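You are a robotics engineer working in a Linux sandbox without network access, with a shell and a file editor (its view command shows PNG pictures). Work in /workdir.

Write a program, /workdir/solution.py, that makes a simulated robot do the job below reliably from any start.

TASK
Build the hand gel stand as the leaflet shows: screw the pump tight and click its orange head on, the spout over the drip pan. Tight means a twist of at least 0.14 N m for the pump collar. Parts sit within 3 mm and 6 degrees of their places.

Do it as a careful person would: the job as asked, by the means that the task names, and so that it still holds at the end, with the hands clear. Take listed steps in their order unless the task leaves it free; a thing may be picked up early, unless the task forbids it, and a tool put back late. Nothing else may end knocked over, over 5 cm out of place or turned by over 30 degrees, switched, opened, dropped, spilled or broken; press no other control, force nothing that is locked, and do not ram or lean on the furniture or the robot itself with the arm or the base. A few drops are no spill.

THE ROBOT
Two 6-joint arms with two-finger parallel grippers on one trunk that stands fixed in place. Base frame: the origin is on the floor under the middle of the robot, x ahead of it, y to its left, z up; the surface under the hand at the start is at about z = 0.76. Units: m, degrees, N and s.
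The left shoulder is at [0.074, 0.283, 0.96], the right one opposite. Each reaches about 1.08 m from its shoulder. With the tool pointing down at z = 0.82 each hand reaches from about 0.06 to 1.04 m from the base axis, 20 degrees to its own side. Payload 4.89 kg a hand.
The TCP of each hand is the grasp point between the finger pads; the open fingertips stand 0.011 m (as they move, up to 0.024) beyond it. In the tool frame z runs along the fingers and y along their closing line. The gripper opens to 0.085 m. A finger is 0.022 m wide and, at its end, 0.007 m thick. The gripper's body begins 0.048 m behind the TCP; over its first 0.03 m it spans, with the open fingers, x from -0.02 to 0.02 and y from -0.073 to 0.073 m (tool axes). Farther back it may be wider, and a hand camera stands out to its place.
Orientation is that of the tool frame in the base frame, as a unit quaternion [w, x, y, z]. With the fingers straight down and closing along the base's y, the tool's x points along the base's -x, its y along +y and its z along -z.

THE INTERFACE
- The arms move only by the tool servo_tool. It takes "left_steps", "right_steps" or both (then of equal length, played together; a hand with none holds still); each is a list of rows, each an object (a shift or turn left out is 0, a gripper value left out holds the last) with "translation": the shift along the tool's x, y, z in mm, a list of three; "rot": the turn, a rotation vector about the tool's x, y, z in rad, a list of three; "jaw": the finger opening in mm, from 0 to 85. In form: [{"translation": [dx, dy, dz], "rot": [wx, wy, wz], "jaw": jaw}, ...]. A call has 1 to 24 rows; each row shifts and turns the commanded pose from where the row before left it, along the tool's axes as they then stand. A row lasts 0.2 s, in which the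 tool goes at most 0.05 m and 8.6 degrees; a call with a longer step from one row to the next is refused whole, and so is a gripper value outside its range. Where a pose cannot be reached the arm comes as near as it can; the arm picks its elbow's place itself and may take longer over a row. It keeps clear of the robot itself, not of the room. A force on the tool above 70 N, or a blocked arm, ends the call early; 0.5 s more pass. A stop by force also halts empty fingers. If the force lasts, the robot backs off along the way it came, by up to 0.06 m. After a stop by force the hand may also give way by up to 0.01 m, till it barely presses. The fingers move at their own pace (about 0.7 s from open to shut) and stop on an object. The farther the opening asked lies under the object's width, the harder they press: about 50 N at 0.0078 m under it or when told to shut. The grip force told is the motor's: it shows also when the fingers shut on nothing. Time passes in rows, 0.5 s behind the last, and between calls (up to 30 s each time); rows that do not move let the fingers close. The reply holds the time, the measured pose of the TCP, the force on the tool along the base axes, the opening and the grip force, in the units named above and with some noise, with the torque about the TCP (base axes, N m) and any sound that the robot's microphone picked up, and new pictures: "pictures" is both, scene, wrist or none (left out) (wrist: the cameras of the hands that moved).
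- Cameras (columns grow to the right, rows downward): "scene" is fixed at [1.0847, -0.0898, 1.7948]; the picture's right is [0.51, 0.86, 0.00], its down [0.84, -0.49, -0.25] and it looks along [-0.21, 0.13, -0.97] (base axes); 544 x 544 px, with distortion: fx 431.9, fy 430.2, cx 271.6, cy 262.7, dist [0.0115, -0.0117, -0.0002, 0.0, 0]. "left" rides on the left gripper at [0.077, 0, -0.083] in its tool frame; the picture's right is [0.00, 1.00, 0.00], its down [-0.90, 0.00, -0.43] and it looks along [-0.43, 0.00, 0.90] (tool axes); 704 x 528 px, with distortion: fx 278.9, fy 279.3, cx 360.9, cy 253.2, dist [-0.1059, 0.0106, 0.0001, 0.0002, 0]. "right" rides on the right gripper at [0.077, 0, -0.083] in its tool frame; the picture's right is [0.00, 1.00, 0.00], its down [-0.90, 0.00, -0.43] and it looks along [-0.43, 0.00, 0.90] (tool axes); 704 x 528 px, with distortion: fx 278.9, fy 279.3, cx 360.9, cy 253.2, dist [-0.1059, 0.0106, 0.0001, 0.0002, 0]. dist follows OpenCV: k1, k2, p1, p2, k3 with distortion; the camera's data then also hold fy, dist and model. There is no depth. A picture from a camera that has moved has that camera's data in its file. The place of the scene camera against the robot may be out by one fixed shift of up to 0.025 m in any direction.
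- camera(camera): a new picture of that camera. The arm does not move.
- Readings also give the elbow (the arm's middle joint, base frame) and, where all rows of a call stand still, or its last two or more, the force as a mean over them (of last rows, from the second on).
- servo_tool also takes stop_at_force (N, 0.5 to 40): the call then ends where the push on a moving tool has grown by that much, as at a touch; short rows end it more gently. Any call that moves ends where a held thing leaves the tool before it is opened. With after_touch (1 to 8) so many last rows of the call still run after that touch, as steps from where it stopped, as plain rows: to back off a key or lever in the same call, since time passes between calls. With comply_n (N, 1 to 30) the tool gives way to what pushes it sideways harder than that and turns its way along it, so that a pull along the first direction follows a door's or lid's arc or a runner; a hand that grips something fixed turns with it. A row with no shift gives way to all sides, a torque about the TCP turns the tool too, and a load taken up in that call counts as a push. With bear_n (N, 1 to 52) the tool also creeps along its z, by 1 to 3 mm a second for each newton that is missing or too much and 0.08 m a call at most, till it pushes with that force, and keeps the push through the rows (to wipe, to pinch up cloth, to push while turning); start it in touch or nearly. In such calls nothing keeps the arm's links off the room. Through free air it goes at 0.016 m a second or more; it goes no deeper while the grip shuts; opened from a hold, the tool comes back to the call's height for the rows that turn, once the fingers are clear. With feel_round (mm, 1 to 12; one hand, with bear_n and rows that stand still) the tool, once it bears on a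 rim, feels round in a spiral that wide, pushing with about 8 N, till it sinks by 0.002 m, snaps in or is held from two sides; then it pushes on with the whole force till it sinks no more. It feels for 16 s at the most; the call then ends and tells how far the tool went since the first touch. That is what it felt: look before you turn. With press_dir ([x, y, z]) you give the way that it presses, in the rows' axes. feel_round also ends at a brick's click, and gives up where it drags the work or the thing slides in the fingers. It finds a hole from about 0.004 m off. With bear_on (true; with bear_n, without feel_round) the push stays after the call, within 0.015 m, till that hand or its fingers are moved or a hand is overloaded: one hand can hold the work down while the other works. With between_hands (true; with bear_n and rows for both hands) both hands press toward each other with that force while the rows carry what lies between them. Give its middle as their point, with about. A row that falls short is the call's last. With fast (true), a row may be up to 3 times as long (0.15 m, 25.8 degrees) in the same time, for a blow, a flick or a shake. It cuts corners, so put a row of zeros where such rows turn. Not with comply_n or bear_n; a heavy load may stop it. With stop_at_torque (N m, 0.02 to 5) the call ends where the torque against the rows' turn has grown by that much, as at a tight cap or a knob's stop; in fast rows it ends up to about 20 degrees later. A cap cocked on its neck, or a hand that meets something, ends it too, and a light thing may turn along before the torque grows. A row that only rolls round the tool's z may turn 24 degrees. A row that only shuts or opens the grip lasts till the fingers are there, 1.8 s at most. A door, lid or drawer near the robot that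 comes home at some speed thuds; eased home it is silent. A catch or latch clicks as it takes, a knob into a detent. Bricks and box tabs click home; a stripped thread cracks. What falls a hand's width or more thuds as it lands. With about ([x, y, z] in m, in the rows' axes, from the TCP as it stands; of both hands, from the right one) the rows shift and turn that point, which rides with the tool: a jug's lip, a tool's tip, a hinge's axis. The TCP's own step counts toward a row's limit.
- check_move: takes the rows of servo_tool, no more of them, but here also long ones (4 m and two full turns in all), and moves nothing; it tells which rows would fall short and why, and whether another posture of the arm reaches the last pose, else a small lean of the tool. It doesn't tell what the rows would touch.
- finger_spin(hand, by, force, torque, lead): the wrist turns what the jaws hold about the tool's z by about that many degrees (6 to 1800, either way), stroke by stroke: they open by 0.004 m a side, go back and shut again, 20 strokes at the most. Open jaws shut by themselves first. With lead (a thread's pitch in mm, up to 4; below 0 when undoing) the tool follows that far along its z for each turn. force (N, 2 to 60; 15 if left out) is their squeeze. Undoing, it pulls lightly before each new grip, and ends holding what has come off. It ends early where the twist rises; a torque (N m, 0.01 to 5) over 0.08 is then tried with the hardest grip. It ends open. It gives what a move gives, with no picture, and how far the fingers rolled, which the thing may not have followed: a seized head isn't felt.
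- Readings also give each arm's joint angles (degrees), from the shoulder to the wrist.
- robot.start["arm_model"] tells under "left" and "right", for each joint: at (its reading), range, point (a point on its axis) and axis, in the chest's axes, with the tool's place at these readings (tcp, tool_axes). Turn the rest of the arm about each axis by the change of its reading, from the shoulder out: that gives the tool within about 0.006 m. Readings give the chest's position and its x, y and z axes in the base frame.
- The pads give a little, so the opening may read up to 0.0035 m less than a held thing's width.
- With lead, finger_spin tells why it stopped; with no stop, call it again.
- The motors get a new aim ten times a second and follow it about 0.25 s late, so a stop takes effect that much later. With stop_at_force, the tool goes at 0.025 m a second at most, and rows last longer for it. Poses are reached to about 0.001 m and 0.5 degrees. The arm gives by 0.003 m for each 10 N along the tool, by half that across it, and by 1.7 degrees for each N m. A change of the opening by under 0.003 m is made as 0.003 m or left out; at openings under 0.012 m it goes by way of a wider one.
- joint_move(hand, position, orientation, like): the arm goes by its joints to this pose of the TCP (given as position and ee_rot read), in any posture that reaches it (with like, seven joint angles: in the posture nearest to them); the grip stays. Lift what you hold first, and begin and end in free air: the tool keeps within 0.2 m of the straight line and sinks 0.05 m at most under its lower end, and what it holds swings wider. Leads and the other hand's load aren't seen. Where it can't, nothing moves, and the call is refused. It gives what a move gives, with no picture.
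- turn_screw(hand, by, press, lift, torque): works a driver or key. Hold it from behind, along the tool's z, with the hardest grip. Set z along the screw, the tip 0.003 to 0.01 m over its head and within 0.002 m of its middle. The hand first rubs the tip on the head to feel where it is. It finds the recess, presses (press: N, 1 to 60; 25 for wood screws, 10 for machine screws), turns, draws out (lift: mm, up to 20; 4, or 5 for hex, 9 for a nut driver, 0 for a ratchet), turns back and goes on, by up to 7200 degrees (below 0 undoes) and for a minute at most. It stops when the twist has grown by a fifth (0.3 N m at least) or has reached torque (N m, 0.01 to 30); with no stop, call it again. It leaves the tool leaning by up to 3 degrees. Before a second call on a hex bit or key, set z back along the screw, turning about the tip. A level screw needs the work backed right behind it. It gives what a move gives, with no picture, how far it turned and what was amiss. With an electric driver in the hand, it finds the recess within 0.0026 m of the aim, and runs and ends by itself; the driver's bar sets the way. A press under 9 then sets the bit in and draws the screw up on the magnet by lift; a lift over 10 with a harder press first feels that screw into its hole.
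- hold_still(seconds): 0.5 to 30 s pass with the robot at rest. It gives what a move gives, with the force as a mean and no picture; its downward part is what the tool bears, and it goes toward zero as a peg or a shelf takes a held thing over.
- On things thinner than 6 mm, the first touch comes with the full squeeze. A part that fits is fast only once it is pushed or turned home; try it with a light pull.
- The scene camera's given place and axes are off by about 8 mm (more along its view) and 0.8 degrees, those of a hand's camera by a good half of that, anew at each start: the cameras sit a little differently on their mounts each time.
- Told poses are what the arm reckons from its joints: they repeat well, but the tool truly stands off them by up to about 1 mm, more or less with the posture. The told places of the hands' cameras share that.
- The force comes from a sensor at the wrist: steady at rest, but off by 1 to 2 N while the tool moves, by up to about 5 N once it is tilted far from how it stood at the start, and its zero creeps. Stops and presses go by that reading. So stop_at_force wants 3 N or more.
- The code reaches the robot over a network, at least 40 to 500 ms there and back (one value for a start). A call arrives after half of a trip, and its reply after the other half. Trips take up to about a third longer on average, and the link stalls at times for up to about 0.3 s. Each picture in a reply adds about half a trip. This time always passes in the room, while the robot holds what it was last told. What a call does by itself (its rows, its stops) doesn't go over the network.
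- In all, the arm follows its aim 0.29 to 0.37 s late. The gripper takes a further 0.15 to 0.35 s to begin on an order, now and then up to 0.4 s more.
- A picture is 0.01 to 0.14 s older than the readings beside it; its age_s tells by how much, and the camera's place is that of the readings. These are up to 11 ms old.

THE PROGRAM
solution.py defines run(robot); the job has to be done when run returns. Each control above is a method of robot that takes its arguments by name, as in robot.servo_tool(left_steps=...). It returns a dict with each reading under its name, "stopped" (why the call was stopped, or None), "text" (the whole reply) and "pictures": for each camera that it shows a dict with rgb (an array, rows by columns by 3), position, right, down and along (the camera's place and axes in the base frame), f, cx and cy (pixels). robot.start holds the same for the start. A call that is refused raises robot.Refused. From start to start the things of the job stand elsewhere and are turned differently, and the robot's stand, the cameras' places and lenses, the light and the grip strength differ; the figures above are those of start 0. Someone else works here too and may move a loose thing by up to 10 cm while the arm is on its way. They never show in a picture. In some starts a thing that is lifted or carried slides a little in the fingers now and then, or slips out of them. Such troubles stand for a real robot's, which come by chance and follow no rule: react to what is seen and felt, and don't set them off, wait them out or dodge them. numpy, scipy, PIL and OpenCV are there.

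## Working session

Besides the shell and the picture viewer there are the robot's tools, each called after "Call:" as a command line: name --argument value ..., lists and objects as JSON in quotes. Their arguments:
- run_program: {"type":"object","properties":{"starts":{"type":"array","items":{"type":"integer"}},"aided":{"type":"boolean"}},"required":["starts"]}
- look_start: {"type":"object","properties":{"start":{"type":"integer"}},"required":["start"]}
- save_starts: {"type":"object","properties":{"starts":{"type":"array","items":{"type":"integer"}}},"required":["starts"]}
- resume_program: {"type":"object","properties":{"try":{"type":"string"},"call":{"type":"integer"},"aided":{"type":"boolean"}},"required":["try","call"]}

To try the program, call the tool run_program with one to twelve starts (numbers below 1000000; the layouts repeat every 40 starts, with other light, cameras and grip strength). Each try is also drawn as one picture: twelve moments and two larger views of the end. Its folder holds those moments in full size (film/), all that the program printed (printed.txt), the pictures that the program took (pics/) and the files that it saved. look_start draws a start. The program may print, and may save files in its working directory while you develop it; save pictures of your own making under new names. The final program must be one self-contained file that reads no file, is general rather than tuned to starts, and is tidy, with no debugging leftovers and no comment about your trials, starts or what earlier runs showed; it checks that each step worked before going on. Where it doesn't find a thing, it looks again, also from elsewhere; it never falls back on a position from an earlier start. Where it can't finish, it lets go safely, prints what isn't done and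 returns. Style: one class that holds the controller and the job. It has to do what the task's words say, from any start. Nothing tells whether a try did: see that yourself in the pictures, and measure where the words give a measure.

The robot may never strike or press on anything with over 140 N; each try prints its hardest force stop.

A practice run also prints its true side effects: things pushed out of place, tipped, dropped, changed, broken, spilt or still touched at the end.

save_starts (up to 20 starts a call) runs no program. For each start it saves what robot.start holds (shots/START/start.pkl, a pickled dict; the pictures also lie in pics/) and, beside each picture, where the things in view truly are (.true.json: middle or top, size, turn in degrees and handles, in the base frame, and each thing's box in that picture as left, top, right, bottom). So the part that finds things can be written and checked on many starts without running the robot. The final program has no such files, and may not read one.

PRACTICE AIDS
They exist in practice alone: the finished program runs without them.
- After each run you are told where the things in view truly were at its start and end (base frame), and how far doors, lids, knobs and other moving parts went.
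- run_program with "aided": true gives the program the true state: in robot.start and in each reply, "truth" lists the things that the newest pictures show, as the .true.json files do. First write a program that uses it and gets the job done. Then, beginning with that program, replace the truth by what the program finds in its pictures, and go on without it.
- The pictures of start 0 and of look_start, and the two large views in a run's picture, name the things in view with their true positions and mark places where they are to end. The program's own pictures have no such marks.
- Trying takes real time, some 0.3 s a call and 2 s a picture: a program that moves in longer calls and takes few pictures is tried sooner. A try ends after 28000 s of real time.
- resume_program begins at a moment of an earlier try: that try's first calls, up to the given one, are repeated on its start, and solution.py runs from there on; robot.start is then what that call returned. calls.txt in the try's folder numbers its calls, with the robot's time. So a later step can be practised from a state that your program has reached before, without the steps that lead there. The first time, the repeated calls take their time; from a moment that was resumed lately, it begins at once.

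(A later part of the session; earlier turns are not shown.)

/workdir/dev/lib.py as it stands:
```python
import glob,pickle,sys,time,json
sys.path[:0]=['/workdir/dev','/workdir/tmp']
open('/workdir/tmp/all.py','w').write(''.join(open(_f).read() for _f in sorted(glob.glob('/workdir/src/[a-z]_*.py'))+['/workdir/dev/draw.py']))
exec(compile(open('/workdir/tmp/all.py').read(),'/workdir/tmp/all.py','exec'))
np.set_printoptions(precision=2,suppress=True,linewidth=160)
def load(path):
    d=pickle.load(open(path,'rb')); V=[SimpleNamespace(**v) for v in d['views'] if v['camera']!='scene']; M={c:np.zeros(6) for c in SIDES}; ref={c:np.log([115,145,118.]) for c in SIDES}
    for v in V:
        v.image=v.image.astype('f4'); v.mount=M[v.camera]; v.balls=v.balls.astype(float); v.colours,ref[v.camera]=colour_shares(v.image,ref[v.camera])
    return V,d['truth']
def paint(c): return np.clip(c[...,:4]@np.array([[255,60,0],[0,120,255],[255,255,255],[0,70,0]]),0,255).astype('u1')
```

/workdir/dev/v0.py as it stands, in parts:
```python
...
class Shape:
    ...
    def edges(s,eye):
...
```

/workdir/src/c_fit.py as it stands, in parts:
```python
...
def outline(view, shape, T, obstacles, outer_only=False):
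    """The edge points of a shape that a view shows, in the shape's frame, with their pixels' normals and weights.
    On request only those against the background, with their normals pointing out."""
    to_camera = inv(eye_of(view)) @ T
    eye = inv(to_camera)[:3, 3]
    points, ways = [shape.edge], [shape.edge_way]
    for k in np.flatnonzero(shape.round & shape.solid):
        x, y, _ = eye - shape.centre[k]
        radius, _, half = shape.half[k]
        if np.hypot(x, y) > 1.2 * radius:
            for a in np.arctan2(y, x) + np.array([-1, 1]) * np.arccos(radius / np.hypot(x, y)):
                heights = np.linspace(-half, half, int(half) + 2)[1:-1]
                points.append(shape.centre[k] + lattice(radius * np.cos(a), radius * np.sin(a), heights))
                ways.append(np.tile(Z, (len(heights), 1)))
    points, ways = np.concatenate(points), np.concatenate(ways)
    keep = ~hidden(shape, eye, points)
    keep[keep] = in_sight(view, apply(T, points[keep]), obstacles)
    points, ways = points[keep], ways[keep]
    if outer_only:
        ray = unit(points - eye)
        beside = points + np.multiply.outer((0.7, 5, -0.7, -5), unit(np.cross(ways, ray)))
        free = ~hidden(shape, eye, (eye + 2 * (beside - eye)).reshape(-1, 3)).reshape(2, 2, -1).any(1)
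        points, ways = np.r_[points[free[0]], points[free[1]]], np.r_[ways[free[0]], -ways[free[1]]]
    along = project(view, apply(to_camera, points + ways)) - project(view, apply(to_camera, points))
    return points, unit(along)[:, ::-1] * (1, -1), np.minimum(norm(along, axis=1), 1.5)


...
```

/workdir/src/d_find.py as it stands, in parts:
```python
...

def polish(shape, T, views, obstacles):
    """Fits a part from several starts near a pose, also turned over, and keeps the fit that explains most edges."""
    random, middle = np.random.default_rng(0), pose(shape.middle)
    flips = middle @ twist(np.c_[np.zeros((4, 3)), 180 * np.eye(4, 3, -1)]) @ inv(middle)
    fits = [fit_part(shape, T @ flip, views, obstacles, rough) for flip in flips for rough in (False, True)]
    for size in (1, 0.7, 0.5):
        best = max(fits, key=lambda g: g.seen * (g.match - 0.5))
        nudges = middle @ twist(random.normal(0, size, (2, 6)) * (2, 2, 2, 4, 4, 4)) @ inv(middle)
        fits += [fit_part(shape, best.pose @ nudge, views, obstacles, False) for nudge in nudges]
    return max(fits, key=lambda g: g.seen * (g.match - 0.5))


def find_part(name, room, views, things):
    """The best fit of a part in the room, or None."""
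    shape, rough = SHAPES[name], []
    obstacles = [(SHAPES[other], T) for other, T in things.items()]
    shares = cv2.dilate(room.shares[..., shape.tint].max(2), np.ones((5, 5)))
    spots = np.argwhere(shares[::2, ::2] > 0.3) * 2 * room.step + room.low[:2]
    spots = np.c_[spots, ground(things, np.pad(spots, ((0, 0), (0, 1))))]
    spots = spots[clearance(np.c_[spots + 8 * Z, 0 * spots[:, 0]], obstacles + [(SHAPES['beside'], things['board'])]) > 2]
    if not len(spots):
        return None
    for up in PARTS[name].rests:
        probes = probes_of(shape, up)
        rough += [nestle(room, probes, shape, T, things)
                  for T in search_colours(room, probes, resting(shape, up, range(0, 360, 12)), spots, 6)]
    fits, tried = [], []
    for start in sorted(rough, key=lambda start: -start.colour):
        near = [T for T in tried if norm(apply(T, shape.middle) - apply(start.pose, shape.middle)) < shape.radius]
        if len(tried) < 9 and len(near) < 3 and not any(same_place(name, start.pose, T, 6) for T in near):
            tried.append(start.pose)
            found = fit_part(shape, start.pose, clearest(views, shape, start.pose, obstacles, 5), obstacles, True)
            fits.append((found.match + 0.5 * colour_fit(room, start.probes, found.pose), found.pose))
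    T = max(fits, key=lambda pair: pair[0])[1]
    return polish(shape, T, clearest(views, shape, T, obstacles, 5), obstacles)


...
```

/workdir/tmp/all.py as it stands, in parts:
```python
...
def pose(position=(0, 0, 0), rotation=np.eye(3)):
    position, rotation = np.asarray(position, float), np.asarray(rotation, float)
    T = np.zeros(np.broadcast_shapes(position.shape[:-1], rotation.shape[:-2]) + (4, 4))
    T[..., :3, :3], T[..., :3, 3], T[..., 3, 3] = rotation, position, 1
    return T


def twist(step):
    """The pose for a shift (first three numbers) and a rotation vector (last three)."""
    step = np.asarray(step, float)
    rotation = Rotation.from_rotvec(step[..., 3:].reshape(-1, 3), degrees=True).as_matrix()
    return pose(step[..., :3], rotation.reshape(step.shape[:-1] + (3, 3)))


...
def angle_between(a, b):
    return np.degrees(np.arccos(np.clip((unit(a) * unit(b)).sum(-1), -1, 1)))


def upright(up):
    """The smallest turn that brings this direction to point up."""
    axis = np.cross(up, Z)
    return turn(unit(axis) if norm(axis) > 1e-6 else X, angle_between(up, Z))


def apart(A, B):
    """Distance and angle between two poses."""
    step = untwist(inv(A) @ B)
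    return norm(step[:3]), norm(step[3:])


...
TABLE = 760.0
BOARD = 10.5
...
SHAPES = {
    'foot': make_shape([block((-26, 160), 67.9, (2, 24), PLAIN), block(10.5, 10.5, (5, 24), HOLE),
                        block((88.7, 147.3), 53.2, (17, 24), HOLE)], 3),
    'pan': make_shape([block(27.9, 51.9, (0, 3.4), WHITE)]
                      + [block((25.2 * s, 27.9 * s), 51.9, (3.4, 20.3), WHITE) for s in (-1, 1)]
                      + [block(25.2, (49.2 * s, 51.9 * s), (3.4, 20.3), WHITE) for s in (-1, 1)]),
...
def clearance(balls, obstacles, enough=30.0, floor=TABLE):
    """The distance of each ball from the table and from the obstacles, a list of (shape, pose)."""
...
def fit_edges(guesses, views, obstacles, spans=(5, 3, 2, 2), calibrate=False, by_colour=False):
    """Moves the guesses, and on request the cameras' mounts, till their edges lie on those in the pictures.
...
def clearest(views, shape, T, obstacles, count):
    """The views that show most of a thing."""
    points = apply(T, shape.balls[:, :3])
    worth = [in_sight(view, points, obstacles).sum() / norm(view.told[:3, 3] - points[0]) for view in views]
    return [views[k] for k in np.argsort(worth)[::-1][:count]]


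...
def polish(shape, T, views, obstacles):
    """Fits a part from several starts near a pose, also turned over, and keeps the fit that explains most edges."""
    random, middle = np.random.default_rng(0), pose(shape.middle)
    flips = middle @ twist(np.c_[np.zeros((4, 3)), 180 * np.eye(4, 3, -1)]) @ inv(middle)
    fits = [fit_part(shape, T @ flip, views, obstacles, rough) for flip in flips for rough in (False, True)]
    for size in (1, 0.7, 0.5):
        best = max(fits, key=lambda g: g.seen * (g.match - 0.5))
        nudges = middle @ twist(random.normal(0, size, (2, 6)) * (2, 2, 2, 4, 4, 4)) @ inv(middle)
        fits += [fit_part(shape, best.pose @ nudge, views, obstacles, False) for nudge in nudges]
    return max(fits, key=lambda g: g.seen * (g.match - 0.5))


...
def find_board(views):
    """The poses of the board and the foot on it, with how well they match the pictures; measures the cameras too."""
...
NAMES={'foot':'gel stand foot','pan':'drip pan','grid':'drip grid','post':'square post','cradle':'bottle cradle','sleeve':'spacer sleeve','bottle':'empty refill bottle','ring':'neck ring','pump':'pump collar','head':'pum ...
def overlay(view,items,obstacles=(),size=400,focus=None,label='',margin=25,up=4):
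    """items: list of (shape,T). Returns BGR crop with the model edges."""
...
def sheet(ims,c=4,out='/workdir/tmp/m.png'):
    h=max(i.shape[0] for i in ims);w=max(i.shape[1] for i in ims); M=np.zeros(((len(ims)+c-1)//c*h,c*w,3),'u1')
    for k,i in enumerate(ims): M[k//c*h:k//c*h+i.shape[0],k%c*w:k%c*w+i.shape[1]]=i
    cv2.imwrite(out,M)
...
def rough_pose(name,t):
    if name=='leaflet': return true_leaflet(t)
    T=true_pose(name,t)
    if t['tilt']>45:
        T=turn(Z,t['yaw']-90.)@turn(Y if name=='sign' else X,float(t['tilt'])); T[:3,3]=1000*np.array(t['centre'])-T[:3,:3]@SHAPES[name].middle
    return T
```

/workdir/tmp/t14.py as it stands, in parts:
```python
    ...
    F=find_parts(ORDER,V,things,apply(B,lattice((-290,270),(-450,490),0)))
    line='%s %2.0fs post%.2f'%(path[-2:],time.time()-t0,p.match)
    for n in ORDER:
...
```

Call:
run_program --starts '[1,2,4,5,6,7,10,11,12,13,14,15]' --aided true

```text
start 1: the program ran to its end; ended at 102 s after 42 calls; force stops 0; side effects: none; picture: runs/030_start1/film.png
truly, at the start (base frame, m): drip pan middle [1.005, 0.014, 0.779], turned 75.0 degrees; drip grid middle [0.778, -0.27, 0.785], turned -66.0 degrees; square post middle [0.745, -0.13, 0.866], turned 90.0 degrees; bottle cradle middle [0.91, -0.12, 0.786], turned 90.0 degrees; spacer sleeve middle [0.793, -0.172, 0.799], turned -31.0 degrees; empty refill bottle middle [0.85, 0.17, 0.826], turned 94.0 degrees; neck ring middle [0.971, 0.329, 0.781], turned -7.0 degrees; hand gel sign middle [0.711, 0.232, 0.816], turned 13.0 degrees; pump collar middle [0.685, -0.129, 0.788], turned -106.0 degrees; pump head middle [0.952, 0.223, 0.78], turned -22.0 degrees; gel stand leaflet middle [0.499, 0.084, 0.893], turned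 94.0 degrees
truly, at the end (base frame, m): drip pan middle [1.005, 0.014, 0.779], turned 75.0 degrees; drip grid middle [0.778, -0.27, 0.785], turned -66.0 degrees; square post middle [0.745, -0.13, 0.866], turned 90.0 degrees; bottle cradle middle [0.91, -0.12, 0.786], turned 90.0 degrees; spacer sleeve middle [0.793, -0.172, 0.799], turned -31.0 degrees; empty refill bottle middle [0.85, 0.17, 0.826], turned 94.0 degrees; neck ring middle [0.971, 0.329, 0.781], turned -7.0 degrees; hand gel sign middle [0.711, 0.232, 0.816], turned 13.0 degrees; pump collar middle [0.685, -0.129, 0.788], turned -106.0 degrees; pump head middle [0.952, 0.223, 0.78], turned -22.0 degrees; gel stand foot middle [0.857, 0.02, 0.783], turned 90.0 degrees; green parts board middle [0.84, 0.02, 0.808], turned 90.0 degrees; wet wipe pack middle [0.842, -0.462, 0.785], turned 176.0 degrees; wet wipe pack middle [0.948, -0.509, 0.836], turned 173.0 degrees; wet wipe pack middle [0.858, -0.565, 0.876], turned 93.0 degrees; spray bottle middle [0.47, 0.74, 0.895], turned -70.0 degrees
truly, parts that move: kitchen scale tare button slides from 0 (shut) to 2 (open) mm: -0 at the start, -0 to -0 on the way, -0 at the end
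board 0.78 0.81 [ 0.7 -2.   0.4] leaflet 0.58 [ 0.54 -4.6   0.8   0.29 -0.85 -0.18]
cpu 2.7829734760000004 calls 42 19 clock 102.1

start 2: the program ran to its end; ended at 118 s after 43 calls; force stops 0; side effects: none; picture: runs/030_start2/film.png
truly, at the start (base frame, m): drip pan middle [0.866, -0.389, 0.777], turned -178.0 degrees; drip grid middle [0.766, -0.338, 0.78], turned 81.0 degrees; square post middle [0.695, -0.18, 0.866], turned 90.0 degrees; bottle cradle middle [0.825, -0.23, 0.786], turned 106.0 degrees; spacer sleeve middle [0.697, -0.389, 0.788], turned -12.0 degrees; empty refill bottle middle [0.787, 0.14, 0.826], turned -9.0 degrees; neck ring middle [0.919, 0.288, 0.781], turned 159.0 degrees; hand gel sign middle [0.669, 0.207, 0.816], turned 158.0 degrees; pump collar middle [0.645, -0.04, 0.788], turned -41.0 degrees; pump head middle [0.962, -0.18, 0.769], turned -7.0 degrees; gel stand leaflet middle [0.469, 0.136, 0.893], turned 87.0 degrees; wet wipe pack middle [0.792, -0.512, 0.785], turned 176.0 degrees; wet wipe pack middle [0.688, -0.668, 0.834], turned 2.0 degrees; wet wipe pack middle [0.808, -0.614, 0.876], turned 93.0 degrees; wet wipe pack middle [0.649, -0.686, 0.785], turned -111.0 degrees
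truly, at the end (base frame, m): drip pan middle [0.866, -0.389, 0.777], turned -178.0 degrees; drip grid middle [0.766, -0.338, 0.78], turned 81.0 degrees; square post middle [0.695, -0.18, 0.866], turned 90.0 degrees; bottle cradle middle [0.825, -0.23, 0.786], turned 106.0 degrees; spacer sleeve middle [0.697, -0.389, 0.788], turned -12.0 degrees; empty refill bottle middle [0.787, 0.14, 0.826], turned -9.0 degrees; neck ring middle [0.919, 0.288, 0.781], turned 159.0 degrees; hand gel sign middle [0.669, 0.207, 0.816], turned 158.0 degrees; pump collar middle [0.645, -0.04, 0.788], turned -41.0 degrees; pump head middle [0.962, -0.18, 0.769], turned -7.0 degrees; gel stand leaflet middle [0.469, 0.136, 0.893], turned 87.0 degrees; green parts board middle [0.79, -0.03, 0.808], turned 90.0 degrees; gel stand foot middle [0.807, -0.03, 0.783], turned 90.0 degrees; kitchen scale middle [0.76, 0.45, 0.769], turned 90.0 degrees
truly, parts that move: kitchen scale tare button slides from 0 (shut) to 2 (open) mm: -0 at the start, -0 to -0 on the way, -0 at the end
board 0.85 0.85 [0.1 0.5 0.4] leaflet 0.68 [-0.72  0.93  0.85  0.04 -0.65 -0.24]
cpu 2.7217143750000004 calls 43 19 clock 117.4

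start 4: the program ran to its end; ended at 119 s after 45 calls; force stops 0; side effects: none; picture: runs/030_start4/film.png
truly, at the start (base frame, m): drip pan middle [0.557, 0.28, 0.781], turned 150.0 degrees; drip grid middle [0.765, 0.34, 0.78], turned -177.0 degrees; square post middle [0.805, 0.13, 0.866], turned -90.0 degrees; bottle cradle middle [0.639, 0.122, 0.786], turned -169.0 degrees; spacer sleeve middle [0.702, 0.279, 0.799], turned -110.0 degrees; empty refill bottle middle [0.712, -0.223, 0.826], turned 144.0 degrees; neck ring middle [0.613, -0.308, 0.781], turned 30.0 degrees; hand gel sign middle [0.858, -0.234, 0.816], turned 146.0 degrees; pump collar middle [0.857, 0.132, 0.788], turned 82.0 degrees; pump head middle [0.516, -0.104, 0.769], turned 122.0 degrees; wet wipe pack middle [0.602, 0.509, 0.836], turned -7.0 degrees; wet wipe pack middle [0.692, 0.565, 0.876], turned -87.0 degrees; wet wipe pack middle [0.708, 0.462, 0.785], turned -4.0 degrees; gel stand foot middle [0.693, -0.02, 0.783], turned -90.0 degrees; green parts board middle [0.71, -0.02, 0.808], turned -90.0 degrees; travel wipe sachet middle [0.453, 0.538, 0.815], turned -78.0 degrees
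truly, at the end (base frame, m): drip pan middle [0.557, 0.28, 0.781], turned 150.0 degrees; drip grid middle [0.765, 0.34, 0.78], turned -177.0 degrees; square post middle [0.805, 0.13, 0.866], turned -90.0 degrees; bottle cradle middle [0.639, 0.122, 0.786], turned -169.0 degrees; spacer sleeve middle [0.702, 0.279, 0.799], turned -110.0 degrees; empty refill bottle middle [0.712, -0.223, 0.826], turned 144.0 degrees; neck ring middle [0.613, -0.308, 0.781], turned 30.0 degrees; hand gel sign middle [0.858, -0.234, 0.816], turned 146.0 degrees; pump collar middle [0.857, 0.132, 0.788], turned 82.0 degrees; pump head middle [0.516, -0.104, 0.769], turned 122.0 degrees; gel stand leaflet middle [1.038, -0.049, 0.893], turned -90.0 degrees; green parts board middle [0.71, -0.02, 0.808], turned -90.0 degrees; gel stand foot middle [0.693, -0.02, 0.783], turned -90.0 degrees; kitchen scale middle [0.74, -0.5, 0.769], turned -90.0 degrees; travel wipe sachet middle [0.453, 0.538, 0.815], turned -78.0 degrees; wet wipe pack middle [0.602, 0.509, 0.836], turned -7.0 degrees
truly, parts that move: kitchen scale tare button slides from 0 (shut) to 2 (open) mm: -0 at the start, -0 to -0 on the way, -0 at the end
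board 0.86 0.79 [-0.2 -0.4  0.4] leaflet 0.6 [-0.93 -2.75  2.06  0.14  0.25 -0.57]
cpu 2.728952097 calls 45 17 clock 118.4

start 5: the program ran to its end; ended at 121 s after 48 calls; force stops 0; side effects: none; picture: runs/030_start5/film.png
truly, at the start (base frame, m): drip pan middle [0.466, 0.047, 0.777], turned 166.0 degrees; drip grid middle [0.724, 0.255, 0.78], turned -107.0 degrees; square post middle [0.755, 0.08, 0.866], turned -90.0 degrees; bottle cradle middle [0.597, 0.187, 0.786], turned -170.0 degrees; spacer sleeve middle [0.797, 0.309, 0.774], turned 141.0 degrees; empty refill bottle middle [0.65, -0.22, 0.826], turned -86.0 degrees; neck ring middle [0.63, -0.317, 0.781], turned -69.0 degrees; hand gel sign middle [0.792, -0.275, 0.816], turned -105.0 degrees; pump collar middle [0.786, -0.089, 0.788], turned 116.0 degrees; pump head middle [0.508, -0.117, 0.78], turned -158.0 degrees; wet wipe pack middle [0.642, 0.515, 0.876], turned -87.0 degrees; wet wipe pack middle [0.552, 0.459, 0.836], turned -7.0 degrees; wet wipe pack middle [0.658, 0.412, 0.785], turned -4.0 degrees; wet wipe pack middle [0.763, 0.568, 0.834], turned -178.0 degrees; wet wipe pack middle [0.547, 0.598, 0.834], turned -165.0 degrees; gel stand foot middle [0.643, -0.07, 0.783], turned -90.0 degrees
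truly, at the end (base frame, m): drip pan middle [0.466, 0.047, 0.777], turned 166.0 degrees; drip grid middle [0.724, 0.255, 0.78], turned -107.0 degrees; square post middle [0.755, 0.08, 0.866], turned -90.0 degrees; bottle cradle middle [0.597, 0.187, 0.786], turned -170.0 degrees; spacer sleeve middle [0.797, 0.309, 0.774], turned 141.0 degrees; empty refill bottle middle [0.65, -0.22, 0.826], turned -86.0 degrees; neck ring middle [0.63, -0.317, 0.781], turned -69.0 degrees; hand gel sign middle [0.792, -0.275, 0.816], turned -105.0 degrees; pump collar middle [0.786, -0.089, 0.788], turned 116.0 degrees; pump head middle [0.508, -0.117, 0.78], turned -158.0 degrees; gel stand foot middle [0.643, -0.07, 0.783], turned -90.0 degrees; green parts board middle [0.66, -0.07, 0.808], turned -90.0 degrees; travel wipe sachet middle [0.403, 0.488, 0.815], turned -78.0 degrees; wet wipe pack middle [0.658, 0.412, 0.785], turned -4.0 degrees; wet wipe pack middle [0.547, 0.598, 0.834], turned -165.0 degrees; wet wipe pack middle [0.552, 0.459, 0.836], turned -7.0 degrees
truly, parts that move: kitchen scale tare button slides from 0 (shut) to 2 (open) mm: -0 at the start, -0 to -0 on the way, -0 at the end
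board 0.87 0.84 [-0.8 -0.   0.5] leaflet 0.63 [-2.   -0.62  1.29 -0.28 -0.72 -0.13]
cpu 2.744084267 calls 48 17 clock 121.0

start 6: the program ran to its end; ended at 109 s after 44 calls; force stops 0; side effects: none; picture: runs/030_start6/film.png
truly, at the start (base frame, m): drip pan middle [0.517, 0.033, 0.777], turned -120.0 degrees; drip grid middle [0.838, 0.123, 0.78], turned 156.0 degrees; square post middle [0.805, 0.03, 0.866], turned -90.0 degrees; bottle cradle middle [0.529, 0.169, 0.782], turned -79.0 degrees; spacer sleeve middle [0.763, 0.273, 0.774], turned 158.0 degrees; empty refill bottle middle [0.731, -0.448, 0.826], turned -144.0 degrees; neck ring middle [0.532, -0.128, 0.776], turned 164.0 degrees; hand gel sign middle [0.811, -0.337, 0.816], turned 1.0 degrees; pump collar middle [0.888, -0.235, 0.787], turned 108.0 degrees; pump head middle [0.589, -0.308, 0.78], turned 130.0 degrees; wet wipe pack middle [0.602, 0.409, 0.836], turned -7.0 degrees; gel stand foot middle [0.693, -0.12, 0.783], turned -90.0 degrees; green parts board middle [0.71, -0.12, 0.808], turned -90.0 degrees; wet wipe pack middle [0.692, 0.465, 0.876], turned -87.0 degrees; travel wipe sachet middle [0.453, 0.438, 0.815], turned -78.0 degrees; wet wipe pack middle [0.434, 0.388, 0.785], turned -40.0 degrees
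truly, at the end (base frame, m): drip pan middle [0.517, 0.033, 0.777], turned -120.0 degrees; drip grid middle [0.838, 0.123, 0.78], turned 156.0 degrees; square post middle [0.805, 0.03, 0.866], turned -90.0 degrees; bottle cradle middle [0.529, 0.169, 0.782], turned -79.0 degrees; spacer sleeve middle [0.763, 0.273, 0.774], turned 158.0 degrees; empty refill bottle middle [0.731, -0.448, 0.826], turned -144.0 degrees; neck ring middle [0.532, -0.128, 0.776], turned 164.0 degrees; hand gel sign middle [0.811, -0.337, 0.816], turned 1.0 degrees; pump collar middle [0.888, -0.235, 0.787], turned 108.0 degrees; pump head middle [0.589, -0.308, 0.78], turned 130.0 degrees; gel stand leaflet middle [1.03, -0.16, 0.893], turned -90.0 degrees; green parts board middle [0.71, -0.12, 0.808], turned -90.0 degrees; gel stand foot middle [0.693, -0.12, 0.783], turned -90.0 degrees; kitchen scale middle [0.74, -0.6, 0.769], turned -90.0 degrees; travel wipe sachet middle [0.453, 0.438, 0.815], turned -78.0 degrees; wet wipe pack middle [0.597, 0.548, 0.834], turned -165.0 degrees
truly, parts that move: kitchen scale tare button slides from 0 (shut) to 2 (open) mm: -0 at the start, -0 to -0 on the way, -0 at the end
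board 0.82 0.82 [ 0.  -1.2  0.5] leaflet 0.56 [-2.67 -1.03  1.47  0.19 -0.23 -0.17]
cpu 2.690002335 calls 44 19 clock 108.8

start 7: the program ran to its end; ended at 107 s after 43 calls; force stops 0; side effects: none; picture: runs/030_start7/film.png
truly, at the start (base frame, m): drip pan middle [0.564, 0.268, 0.776], turned 106.0 degrees; drip grid middle [0.85, 0.375, 0.78], turned 92.0 degrees; square post middle [0.855, 0.18, 0.866], turned -90.0 degrees; bottle cradle middle [0.558, 0.058, 0.775], turned 162.0 degrees; spacer sleeve middle [0.778, 0.237, 0.799], turned -71.0 degrees; empty refill bottle middle [0.76, -0.144, 0.826], turned -11.0 degrees; neck ring middle [0.667, -0.235, 0.781], turned 139.0 degrees; hand gel sign middle [0.885, -0.229, 0.816], turned -13.0 degrees; pump collar middle [0.787, 0.166, 0.788], turned -134.0 degrees; pump head middle [0.617, -0.128, 0.78], turned 160.0 degrees; wet wipe pack middle [0.484, 0.538, 0.785], turned -40.0 degrees; wet wipe pack middle [0.652, 0.559, 0.836], turned -7.0 degrees; travel wipe sachet middle [0.503, 0.588, 0.815], turned -78.0 degrees; wet wipe pack middle [0.564, 0.609, 0.785], turned -37.0 degrees; gel stand foot middle [0.743, 0.03, 0.783], turned -90.0 degrees; wet wipe pack middle [0.758, 0.512, 0.785], turned -4.0 degrees
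truly, at the end (base frame, m): drip pan middle [0.564, 0.268, 0.776], turned 106.0 degrees; drip grid middle [0.85, 0.375, 0.78], turned 92.0 degrees; square post middle [0.855, 0.18, 0.866], turned -90.0 degrees; bottle cradle middle [0.558, 0.058, 0.775], turned 162.0 degrees; spacer sleeve middle [0.778, 0.237, 0.799], turned -71.0 degrees; empty refill bottle middle [0.76, -0.144, 0.826], turned -11.0 degrees; neck ring middle [0.667, -0.235, 0.781], turned 139.0 degrees; hand gel sign middle [0.885, -0.229, 0.816], turned -13.0 degrees; pump collar middle [0.787, 0.166, 0.788], turned -134.0 degrees; pump head middle [0.617, -0.128, 0.78], turned 160.0 degrees; gel stand foot middle [0.743, 0.03, 0.783], turned -90.0 degrees; green parts board middle [0.76, 0.03, 0.808], turned -90.0 degrees; wet wipe pack middle [0.652, 0.559, 0.836], turned -7.0 degrees; wet wipe pack middle [0.758, 0.512, 0.785], turned -4.0 degrees; travel wipe sachet middle [0.503, 0.588, 0.815], turned -78.0 degrees; wet wipe pack middle [0.742, 0.615, 0.876], turned -87.0 degrees
truly, parts that move: kitchen scale tare button slides from 0 (shut) to 2 (open) mm: -0 at the start, -0 to -0 on the way, -0 at the end
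board 0.88 0.85 [-0.4  0.3  0.5] leaflet 0.79 [-2.9  -2.28  1.4   0.1  -0.26 -0.3 ]
cpu 2.735166964 calls 43 17 clock 106.5

start 10: the program ran to its end; ended at 120 s after 46 calls; force stops 0; side effects: none; picture: runs/030_start10/film.png
truly, at the start (base frame, m): drip pan middle [0.771, -0.262, 0.781], turned -3.0 degrees; drip grid middle [0.586, -0.298, 0.785], turned -94.0 degrees; square post middle [0.645, -0.18, 0.866], turned 90.0 degrees; bottle cradle middle [0.942, -0.155, 0.78], turned -143.0 degrees; spacer sleeve middle [0.712, -0.346, 0.799], turned -68.0 degrees; empty refill bottle middle [0.75, 0.12, 0.826], turned 94.0 degrees; neck ring middle [0.935, 0.071, 0.77], turned -172.0 degrees; hand gel sign middle [0.733, 0.202, 0.816], turned -23.0 degrees; pump collar middle [0.577, -0.009, 0.776], turned 137.0 degrees; pump head middle [0.84, 0.239, 0.78], turned 20.0 degrees; gel stand leaflet middle [0.401, 0.025, 0.893], turned 91.0 degrees; green parts board middle [0.74, -0.03, 0.808], turned 90.0 degrees; gel stand foot middle [0.757, -0.03, 0.783], turned 90.0 degrees; wet wipe pack middle [0.742, -0.512, 0.785], turned 176.0 degrees; wet wipe pack middle [0.758, -0.615, 0.876], turned 93.0 degrees; wet wipe pack middle [0.848, -0.559, 0.836], turned 173.0 degrees
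truly, at the end (base frame, m): drip pan middle [0.771, -0.262, 0.781], turned -3.0 degrees; drip grid middle [0.586, -0.298, 0.785], turned -94.0 degrees; square post middle [0.645, -0.18, 0.866], turned 90.0 degrees; bottle cradle middle [0.942, -0.155, 0.78], turned -143.0 degrees; spacer sleeve middle [0.712, -0.346, 0.799], turned -68.0 degrees; empty refill bottle middle [0.75, 0.12, 0.826], turned 94.0 degrees; neck ring middle [0.935, 0.071, 0.77], turned -172.0 degrees; hand gel sign middle [0.733, 0.202, 0.816], turned -23.0 degrees; pump collar middle [0.577, -0.009, 0.776], turned 137.0 degrees; pump head middle [0.84, 0.239, 0.78], turned 20.0 degrees; gel stand foot middle [0.757, -0.03, 0.783], turned 90.0 degrees; green parts board middle [0.74, -0.03, 0.808], turned 90.0 degrees; wet wipe pack middle [0.742, -0.512, 0.785], turned 176.0 degrees; wet wipe pack middle [0.848, -0.559, 0.836], turned 173.0 degrees; wet wipe pack middle [0.758, -0.615, 0.876], turned 93.0 degrees
truly, parts that move: kitchen scale tare button slides from 0 (shut) to 2 (open) mm: -0 at the start, -0 to -0 on the way, -0 at the end
board 0.89 0.82 [-0.5  1.2  0.4] leaflet 0.58 [-1.88  2.16  1.19  0.35 -0.51 -0.14]
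cpu 2.690179205 calls 46 17 clock 119.3

start 11: the program ran to its end; ended at 102 s after 42 calls; force stops 0; side effects: none; picture: runs/030_start11/film.png
truly, at the start (base frame, m): drip pan middle [0.986, -0.237, 0.777], turned -11.0 degrees; drip grid middle [0.749, -0.314, 0.785], turned -54.0 degrees; square post middle [0.695, -0.18, 0.866], turned 90.0 degrees; bottle cradle middle [0.86, -0.17, 0.786], turned 90.0 degrees; spacer sleeve middle [0.668, -0.272, 0.799], turned 115.0 degrees; empty refill bottle middle [0.801, 0.159, 0.826], turned -136.0 degrees; neck ring middle [0.89, 0.259, 0.781], turned 98.0 degrees; hand gel sign middle [0.714, 0.196, 0.816], turned 79.0 degrees; pump collar middle [0.611, 0.086, 0.79], turned 5.0 degrees; pump head middle [0.98, -0.041, 0.769], turned -79.0 degrees; gel stand leaflet middle [0.47, 0.01, 0.893], turned 90.0 degrees; wet wipe pack middle [0.792, -0.512, 0.785], turned 176.0 degrees
truly, at the end (base frame, m): drip pan middle [0.986, -0.237, 0.777], turned -11.0 degrees; drip grid middle [0.749, -0.314, 0.785], turned -54.0 degrees; square post middle [0.695, -0.18, 0.866], turned 90.0 degrees; bottle cradle middle [0.86, -0.17, 0.786], turned 90.0 degrees; spacer sleeve middle [0.668, -0.272, 0.799], turned 115.0 degrees; empty refill bottle middle [0.801, 0.159, 0.826], turned -136.0 degrees; neck ring middle [0.89, 0.259, 0.781], turned 98.0 degrees; hand gel sign middle [0.714, 0.196, 0.816], turned 79.0 degrees; pump collar middle [0.611, 0.086, 0.79], turned 5.0 degrees; pump head middle [0.98, -0.041, 0.769], turned -79.0 degrees; gel stand leaflet middle [0.47, 0.01, 0.893], turned 90.0 degrees; spray bottle middle [0.42, 0.69, 0.895], turned -70.0 degrees; green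 parts board middle [0.79, -0.03, 0.808], turned 90.0 degrees; gel stand foot middle [0.807, -0.03, 0.783], turned 90.0 degrees
truly, parts that move: kitchen scale tare button slides from 0 (shut) to 2 (open) mm: -0 at the start, -0 to -0 on the way, -0 at the end
board 0.86 0.81 [-0.5  0.5  0.4] leaflet 0.62 [-1.41  0.25  0.48  0.08 -1.34 -0.03]
cpu 2.8182723889999997 calls 42 17 clock 102.1

start 12: the program ran to its end; ended at 107 s after 41 calls; force stops 0; side effects: none; picture: runs/030_start12/film.png
truly, at the start (base frame, m): drip pan middle [0.824, -0.082, 0.781], turned 65.0 degrees; drip grid middle [0.794, -0.218, 0.785], turned 154.0 degrees; square post middle [0.695, -0.08, 0.866], turned 90.0 degrees; bottle cradle middle [0.939, -0.063, 0.786], turned 73.0 degrees; spacer sleeve middle [0.712, -0.257, 0.799], turned -95.0 degrees; empty refill bottle middle [0.806, 0.184, 0.826], turned -25.0 degrees; neck ring middle [0.822, 0.391, 0.781], turned -57.0 degrees; hand gel sign middle [0.736, 0.297, 0.816], turned -179.0 degrees; pump collar middle [0.639, 0.271, 0.777], turned 8.0 degrees; pump head middle [0.963, 0.073, 0.769], turned 7.0 degrees; gel stand leaflet middle [0.446, 0.083, 0.893], turned 92.0 degrees; gel stand foot middle [0.807, 0.07, 0.783], turned 90.0 degrees; green parts board middle [0.79, 0.07, 0.808], turned 90.0 degrees; wet wipe pack middle [0.792, -0.412, 0.785], turned 176.0 degrees
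truly, at the end (base frame, m): drip pan middle [0.824, -0.082, 0.781], turned 65.0 degrees; drip grid middle [0.794, -0.218, 0.785], turned 154.0 degrees; square post middle [0.695, -0.08, 0.866], turned 90.0 degrees; bottle cradle middle [0.939, -0.063, 0.786], turned 73.0 degrees; spacer sleeve middle [0.712, -0.257, 0.799], turned -95.0 degrees; empty refill bottle middle [0.806, 0.184, 0.826], turned -25.0 degrees; neck ring middle [0.822, 0.391, 0.781], turned -57.0 degrees; hand gel sign middle [0.736, 0.297, 0.816], turned -179.0 degrees; pump collar middle [0.639, 0.271, 0.777], turned 8.0 degrees; pump head middle [0.963, 0.073, 0.769], turned 7.0 degrees; gel stand foot middle [0.807, 0.07, 0.783], turned 90.0 degrees; green parts board middle [0.79, 0.07, 0.808], turned 90.0 degrees; wet wipe pack middle [0.792, -0.412, 0.785], turned 176.0 degrees; wet wipe pack middle [0.898, -0.459, 0.836], turned 173.0 degrees; wet wipe pack middle [0.808, -0.515, 0.876], turned 93.0 degrees; spray bottle middle [0.42, 0.79, 0.895], turned -70.0 degrees
truly, parts that move: kitchen scale tare button slides from 0 (shut) to 2 (open) mm: -0 at the start, -0 to -0 on the way, -0 at the end
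board 0.85 0.82 [ 0.2 -0.1  0.4] leaflet 0.58 [-1.01  0.06  0.92 -0.03 -0.37  0.23]
cpu 2.780908633 calls 41 19 clock 106.5

start 13: the program ran to its end; ended at 112 s after 45 calls; force stops 0; side effects: none; picture: runs/030_start13/film.png
truly, at the start (base frame, m): drip pan middle [0.481, 0.217, 0.777], turned 107.0 degrees; drip grid middle [0.733, 0.353, 0.78], turned -79.0 degrees; square post middle [0.755, 0.18, 0.866], turned -90.0 degrees; bottle cradle middle [0.634, 0.278, 0.786], turned -167.0 degrees; spacer sleeve middle [0.834, 0.221, 0.788], turned -21.0 degrees; empty refill bottle middle [0.65, -0.12, 0.826], turned -86.0 degrees; neck ring middle [0.592, -0.288, 0.781], turned -63.0 degrees; hand gel sign middle [0.755, -0.235, 0.816], turned -90.0 degrees; pump collar middle [0.785, 0.038, 0.788], turned -107.0 degrees; pump head middle [0.458, 0.051, 0.769], turned -83.0 degrees; wet wipe pack middle [0.642, 0.615, 0.876], turned -87.0 degrees; gel stand foot middle [0.643, 0.03, 0.783], turned -90.0 degrees; wet wipe pack middle [0.552, 0.559, 0.836], turned -7.0 degrees; green parts board middle [0.66, 0.03, 0.808], turned -90.0 degrees; wet wipe pack middle [0.658, 0.512, 0.785], turned -4.0 degrees; wet wipe pack middle [0.763, 0.668, 0.834], turned -178.0 degrees
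truly, at the end (base frame, m): drip pan middle [0.481, 0.217, 0.777], turned 107.0 degrees; drip grid middle [0.733, 0.353, 0.78], turned -79.0 degrees; square post middle [0.755, 0.18, 0.866], turned -90.0 degrees; bottle cradle middle [0.634, 0.278, 0.786], turned -167.0 degrees; spacer sleeve middle [0.834, 0.221, 0.788], turned -21.0 degrees; empty refill bottle middle [0.65, -0.12, 0.826], turned -86.0 degrees; neck ring middle [0.592, -0.288, 0.781], turned -63.0 degrees; hand gel sign middle [0.755, -0.235, 0.816], turned -90.0 degrees; pump collar middle [0.785, 0.038, 0.788], turned -107.0 degrees; pump head middle [0.458, 0.051, 0.769], turned -83.0 degrees; gel stand foot middle [0.643, 0.03, 0.783], turned -90.0 degrees; green parts board middle [0.66, 0.03, 0.808], turned -90.0 degrees; wet wipe pack middle [0.658, 0.512, 0.785], turned -4.0 degrees; wet wipe pack middle [0.552, 0.559, 0.836], turned -7.0 degrees; travel wipe sachet middle [0.403, 0.588, 0.815], turned -78.0 degrees; wet wipe pack middle [0.642, 0.615, 0.876], turned -87.0 degrees
truly, parts that move: kitchen scale tare button slides from 0 (shut) to 2 (open) mm: -0 at the start, -0 to -0 on the way, -0 at the end
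board 0.86 0.79 [-0.3  0.5  0.4] leaflet 0.65 [-1.84 -1.24  1.36 -0.14 -0.38  0.22]
cpu 2.8149454449999998 calls 45 17 clock 112.1

start 14: the program ran to its end; ended at 119 s after 43 calls; force stops 0; side effects: none; picture: runs/030_start14/film.png
truly, at the start (base frame, m): drip pan middle [0.995, -0.385, 0.77], turned 72.0 degrees; drip grid middle [0.706, -0.404, 0.785], turned -124.0 degrees; square post middle [0.695, -0.28, 0.866], turned 90.0 degrees; bottle cradle middle [0.874, -0.264, 0.786], turned 111.0 degrees; spacer sleeve middle [0.835, -0.517, 0.774], turned 37.0 degrees; empty refill bottle middle [0.639, 0.204, 0.826], turned -4.0 degrees; neck ring middle [0.855, 0.175, 0.781], turned 81.0 degrees; hand gel sign middle [0.591, 0.083, 0.781], turned -87.0 degrees; pump collar middle [0.756, 0.028, 0.788], turned 145.0 degrees; pump head middle [0.98, -0.059, 0.769], turned -27.0 degrees; gel stand leaflet middle [0.467, -0.039, 0.893], turned 93.0 degrees
truly, at the end (base frame, m): drip pan middle [0.995, -0.385, 0.77], turned 72.0 degrees; drip grid middle [0.706, -0.404, 0.785], turned -124.0 degrees; square post middle [0.695, -0.28, 0.866], turned 90.0 degrees; bottle cradle middle [0.874, -0.264, 0.786], turned 111.0 degrees; spacer sleeve middle [0.835, -0.517, 0.774], turned 37.0 degrees; empty refill bottle middle [0.639, 0.204, 0.826], turned -4.0 degrees; neck ring middle [0.855, 0.175, 0.781], turned 81.0 degrees; hand gel sign middle [0.591, 0.083, 0.781], turned -87.0 degrees; pump collar middle [0.756, 0.028, 0.788], turned 145.0 degrees; pump head middle [0.98, -0.059, 0.769], turned -27.0 degrees; gel stand foot middle [0.807, -0.13, 0.783], turned 90.0 degrees; green parts board middle [0.79, -0.13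, 0.808], turned 90.0 degrees; wet wipe pack middle [0.792, -0.612, 0.785], turned 176.0 degrees; wet wipe pack middle [0.899, -0.659, 0.836], turned 173.0 degrees; wet wipe pack middle [0.808, -0.714, 0.876], turned 93.0 degrees; wet wipe pack middle [1.066, -0.638, 0.785], turned 140.0 degrees
truly, parts that move: kitchen scale tare button slides from 0 (shut) to 2 (open) mm: -0 at the start, -0 to -0 on the way, -0 at the end
board 0.85 0.82 [0.9 0.  0.4] leaflet 0.67 [-0.85 -1.12  0.65 -0.26 -1.48 -0.13]
cpu 2.5770015230000003 calls 43 17 clock 117.8

start 15: the program ran to its end; ended at 114 s after 44 calls; force stops 0; side effects: none; picture: runs/030_start15/film.png
truly, at the start (base frame, m): drip pan middle [0.541, 0.315, 0.779], turned 29.0 degrees; drip grid middle [0.868, 0.285, 0.78], turned -28.0 degrees; square post middle [0.805, 0.13, 0.866], turned -90.0 degrees; bottle cradle middle [0.508, 0.157, 0.781], turned 110.0 degrees; spacer sleeve middle [0.758, 0.24, 0.799], turned 43.0 degrees; empty refill bottle middle [0.7, -0.17, 0.826], turned -86.0 degrees; neck ring middle [0.605, -0.279, 0.781], turned -123.0 degrees; hand gel sign middle [0.839, -0.221, 0.816], turned 39.0 degrees; pump collar middle [0.862, 0.003, 0.788], turned 23.0 degrees; pump head middle [0.526, 0.03, 0.769], turned -179.0 degrees; wet wipe pack middle [0.602, 0.509, 0.836], turned -7.0 degrees; wet wipe pack middle [0.692, 0.565, 0.876], turned -87.0 degrees; wet wipe pack middle [0.708, 0.462, 0.785], turned -4.0 degrees; travel wipe sachet middle [0.453, 0.538, 0.815], turned -78.0 degrees; wet wipe pack middle [0.514, 0.559, 0.785], turned -37.0 degrees; wet wipe pack middle [0.597, 0.648, 0.834], turned -165.0 degrees
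truly, at the end (base frame, m): drip pan middle [0.541, 0.315, 0.779], turned 29.0 degrees; drip grid middle [0.868, 0.285, 0.78], turned -28.0 degrees; square post middle [0.805, 0.13, 0.866], turned -90.0 degrees; bottle cradle middle [0.508, 0.157, 0.781], turned 110.0 degrees; spacer sleeve middle [0.758, 0.24, 0.799], turned 43.0 degrees; empty refill bottle middle [0.7, -0.17, 0.826], turned -86.0 degrees; neck ring middle [0.605, -0.279, 0.781], turned -123.0 degrees; hand gel sign middle [0.839, -0.221, 0.816], turned 39.0 degrees; pump collar middle [0.862, 0.003, 0.788], turned 23.0 degrees; pump head middle [0.526, 0.03, 0.769], turned -179.0 degrees; gel stand foot middle [0.693, -0.02, 0.783], turned -90.0 degrees; green parts board middle [0.71, -0.02, 0.808], turned -90.0 degrees; travel wipe sachet middle [0.453, 0.538, 0.815], turned -78.0 degrees; wet wipe pack middle [0.602, 0.509, 0.836], turned -7.0 degrees; wet wipe pack middle [0.434, 0.488, 0.785], turned -40.0 degrees; wet wipe pack middle [0.597, 0.648, 0.834], turned -165.0 degrees
truly, parts that move: kitchen scale tare button slides from 0 (shut) to 2 (open) mm: -0 at the start, -0 to -0 on the way, -0 at the end
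board 0.86 0.81 [-0.1  0.3  0.5] leaflet 0.71 [-3.53 -0.15  1.96  0.16 -0.34  0.07]
cpu 2.7319910089999997 calls 44 17 clock 114.3
```

```bash
cd /workdir; export OMP_NUM_THREADS=1 OPENBLAS_NUM_THREADS=1; sed -i 's/g.seen \* (g.match - 0.5)/g.seen * (g.match - 0.45)/' src/d_find.py; sed -i "s/path\[-2:\]/path.split('start')[1]/g" tmp/t14.py
sed -i "s#^open('/workdir/tmp/all.py','w').write(\(.*\))\$#_S=\1; open('/workdir/tmp/all.py','w').write(_S)#; s#exec(compile(open('/workdir/tmp/all.py').read(),#exec(compile(_S,#" dev/lib.py; head -5 dev/lib.py | tail -3
(OUT=tmp/m1.png python tmp/t14.py runs/030_start{1,2,4,5,6,7} > tmp/o1.txt 2>&1 &  OUT=tmp/m2.png python tmp/t14.py runs/030_start{10,11,12,13,14,15} > tmp/o2.txt 2>&1; wait); cat tmp/o1.txt tmp/o2.txt
```

```text
_S=''.join(open(_f).read() for _f in sorted(glob.glob('/workdir/src/[a-z]_*.py'))+['/workdir/dev/draw.py']); open('/workdir/tmp/all.py','w').write(_S)
exec(compile(_S,'/workdir/tmp/all.py','exec'))
np.set_printoptions(precision=2,suppress=True,linewidth=160)
1 26s post0.81 cr0.84 si0.81 bo0.79 gr0.81 ri0.87 pa0.85 pu0.80 sl0.92 he0.82
2 26s post0.80 cr0.87 si0.81 bo0.84 gr0.81 ri0.88 pa0.80 pu0.82 sl0.87 he0.64[!1mm t8/0]
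4 27s post0.77 cr0.85 si0.88 bo0.78 gr0.78 ri0.87 pa0.68 pu0.83 sl0.85 he0.74
5 24s post0.81 cr0.85 si0.82 bo0.80 gr0.84 ri0.89 pa0.89 pu0.85 sl0.86 he0.79
6 23s post0.82 cr0.86 si0.80 bo0.82 gr0.84 ri0.86 pa0.82 pu0.85 sl0.82 he0.78
7 23s post0.79 cr0.88 si0.85 bo0.81 gr0.81 ri0.86 pa0.82 pu0.83 sl0.91 he0.78
10 24s post0.79 cr0.85 si0.75 bo0.82 gr0.84 ri0.89 pa0.91 pu0.86 sl0.92 he0.81
11 33s post0.80 cr0.78 si0.56[!6mm t7/0] bo0.77 gr0.78 ri0.83 pa0.73 pump:MISSING sl0.89 he0.72
12 25s post0.79 cr0.87 si0.85 bo0.80 gr0.82 ri0.90 pa0.86 pu0.82 sl0.93 he0.75
13 23s post0.77 cr0.78 si0.77 bo0.77 gr0.80 ri0.84 pa0.73 pu0.84 sl0.84 he0.76
14 25s post0.81 cr0.86 si0.77 bo0.84 gr0.81 ri0.88 pa0.71 pu0.79 sl0.82 he0.78
15 24s post0.81 cr0.84 si0.86 bo0.84 gr0.79 ri0.89 pa0.71 pu0.89 sl0.91 he0.75
```

```bash
cd /workdir; cat > tmp/t15.py <<'E'
exec(open('/workdir/dev/lib.py').read())
import sys
path=sys.argv[1]; V,t=load(path+'/survey.pkl'); b,f=find_board(V[:4]); fit_edges([b,f],V,[],(4,3,2,2),calibrate=True)
th=pickle.load(open(path+'/found.pkl','rb')); ims=[]
for n in sys.argv[2:]:
    T=rough_pose(n,t[NAMES[n]]); s=SHAPES[n]; print(t[NAMES[n]])
    for v in clearest(V,s,T,[(SHAPES[k],x) for k,x in th.items() if k!=n],5): ims.append(overlay(v,[(s,th[n])] if n in th else [],focus=[(s,T)],size=300,label=n))
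sheet(ims,5)
E
python tmp/t15.py runs/030_start11 pump sign
```

```text
{'name': 'pump collar', 'centre': [0.611, 0.086, 0.79], 'size': [0.034, 0.034, 0.121], 'yaw': 5.0, 'tilt': 93, 'foot_top_z': [0.77, 0.81]}
{'name': 'hand gel sign', 'centre': [0.714, 0.196, 0.816], 'size': [0.11, 0.03, 0.09], 'yaw': 79.0, 'tilt': 0, 'foot_top_z': [0.771, 0.86]}
```

View /workdir/tmp/m.png

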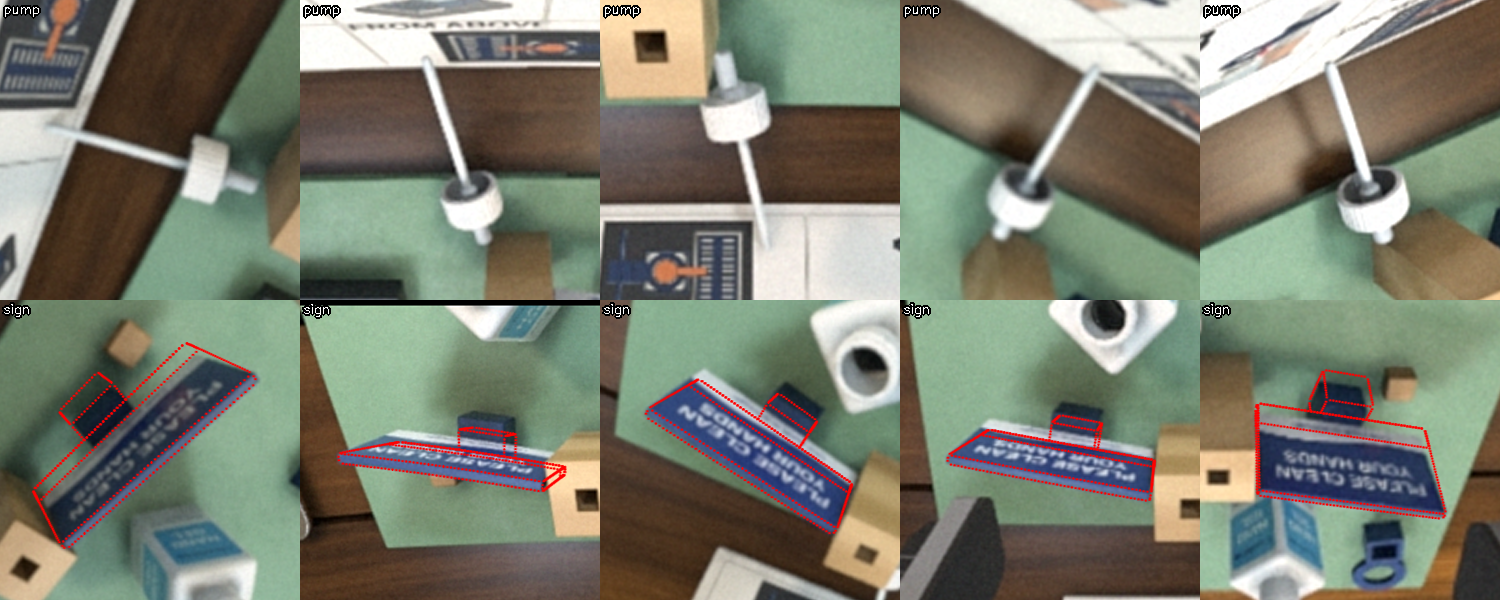

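```bash
cd /workdir; python - <<'E'
s=open('src/d_find.py').read()
s=s.replace('''    spots = spots[clearance(np.c_[spots + 8 * Z, 0 * spots[:, 0]], obstacles + [(SHAPES['beside'], things['board'])]) > 2]
''','''    spots = spots[clearance(np.c_[spots + 8 * Z, 0 * spots[:, 0]], obstacles + [(SHAPES['beside'], things['board'])]) > 2]
    spots = np.r_[spots, spots[spots[:, 2] == TABLE] + BOARD * Z]  # a part may jut out over the board's edge
''')
s=s.replace('''def polish(shape, T, views, obstacles):
    """Fits a part from several starts near a pose, also turned over, and keeps the fit that explains most edges."""
    random, middle = np.random.default_rng(0), pose(shape.middle)
    flips = middle @ twist(np.c_[np.zeros((4, 3)), 180 * np.eye(4, 3, -1)]) @ inv(middle)
''','''def polish(shape, T, views, obstacles):
    """Fits a part from several starts near a pose, also turned over, and keeps the fit that explains most edges."""
    random, middle = np.random.default_rng(0), pose(shape.middle)
    level = inv(upright(T[2, :3])) @ upright(np.where(abs(T[2, :3]) == abs(T[2, :3]).max(), T[2, :3], 0))
    flips = middle @ np.r_[twist(np.c_[np.zeros((4, 3)), 180 * np.eye(4, 3, -1)]), [level]] @ inv(middle)
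''')
open('src/d_find.py','w').write(s)
s=open('src/c_fit.py').read()
s=s.replace('''        points, ways = np.r_[points[free[0]]''','''        for k in np.flatnonzero(shape.paint & (shape.colour != shape.tint)):
            free &= (abs(points - shape.centre[k]) > shape.half[k] + 0.1).any(1)
        points, ways = np.r_[points[free[0]]''')
open('src/c_fit.py','w').write(s)
E
cat > tmp/t16.py <<'E'
exec(open('/workdir/dev/lib.py').read())
for k in range(5):
    T=twist(np.r_[0,0,0,np.random.normal(0,60,3)]); u=T[2,:3]; a=np.where(abs(u)==abs(u).max(),u,0)
    level=inv(upright(u))@upright(a); print((T@level)[2,:3],apart(T,T@level)[1],angle_between(u,a))
E
python tmp/t16.py
```

```text
[ 1. -0. -0.] 46.9165095762894 35.754456009795106
[-0.  1. -0.] 66.61773055708468 45.978450026324545
[0. 0. 1.] 16.041957427670287 16.04195742767029
[0. 0. 1.] 40.75907348717047 40.759073487170454
[-1.  0.  0.] 47.908346182690266 37.588744599398595
```

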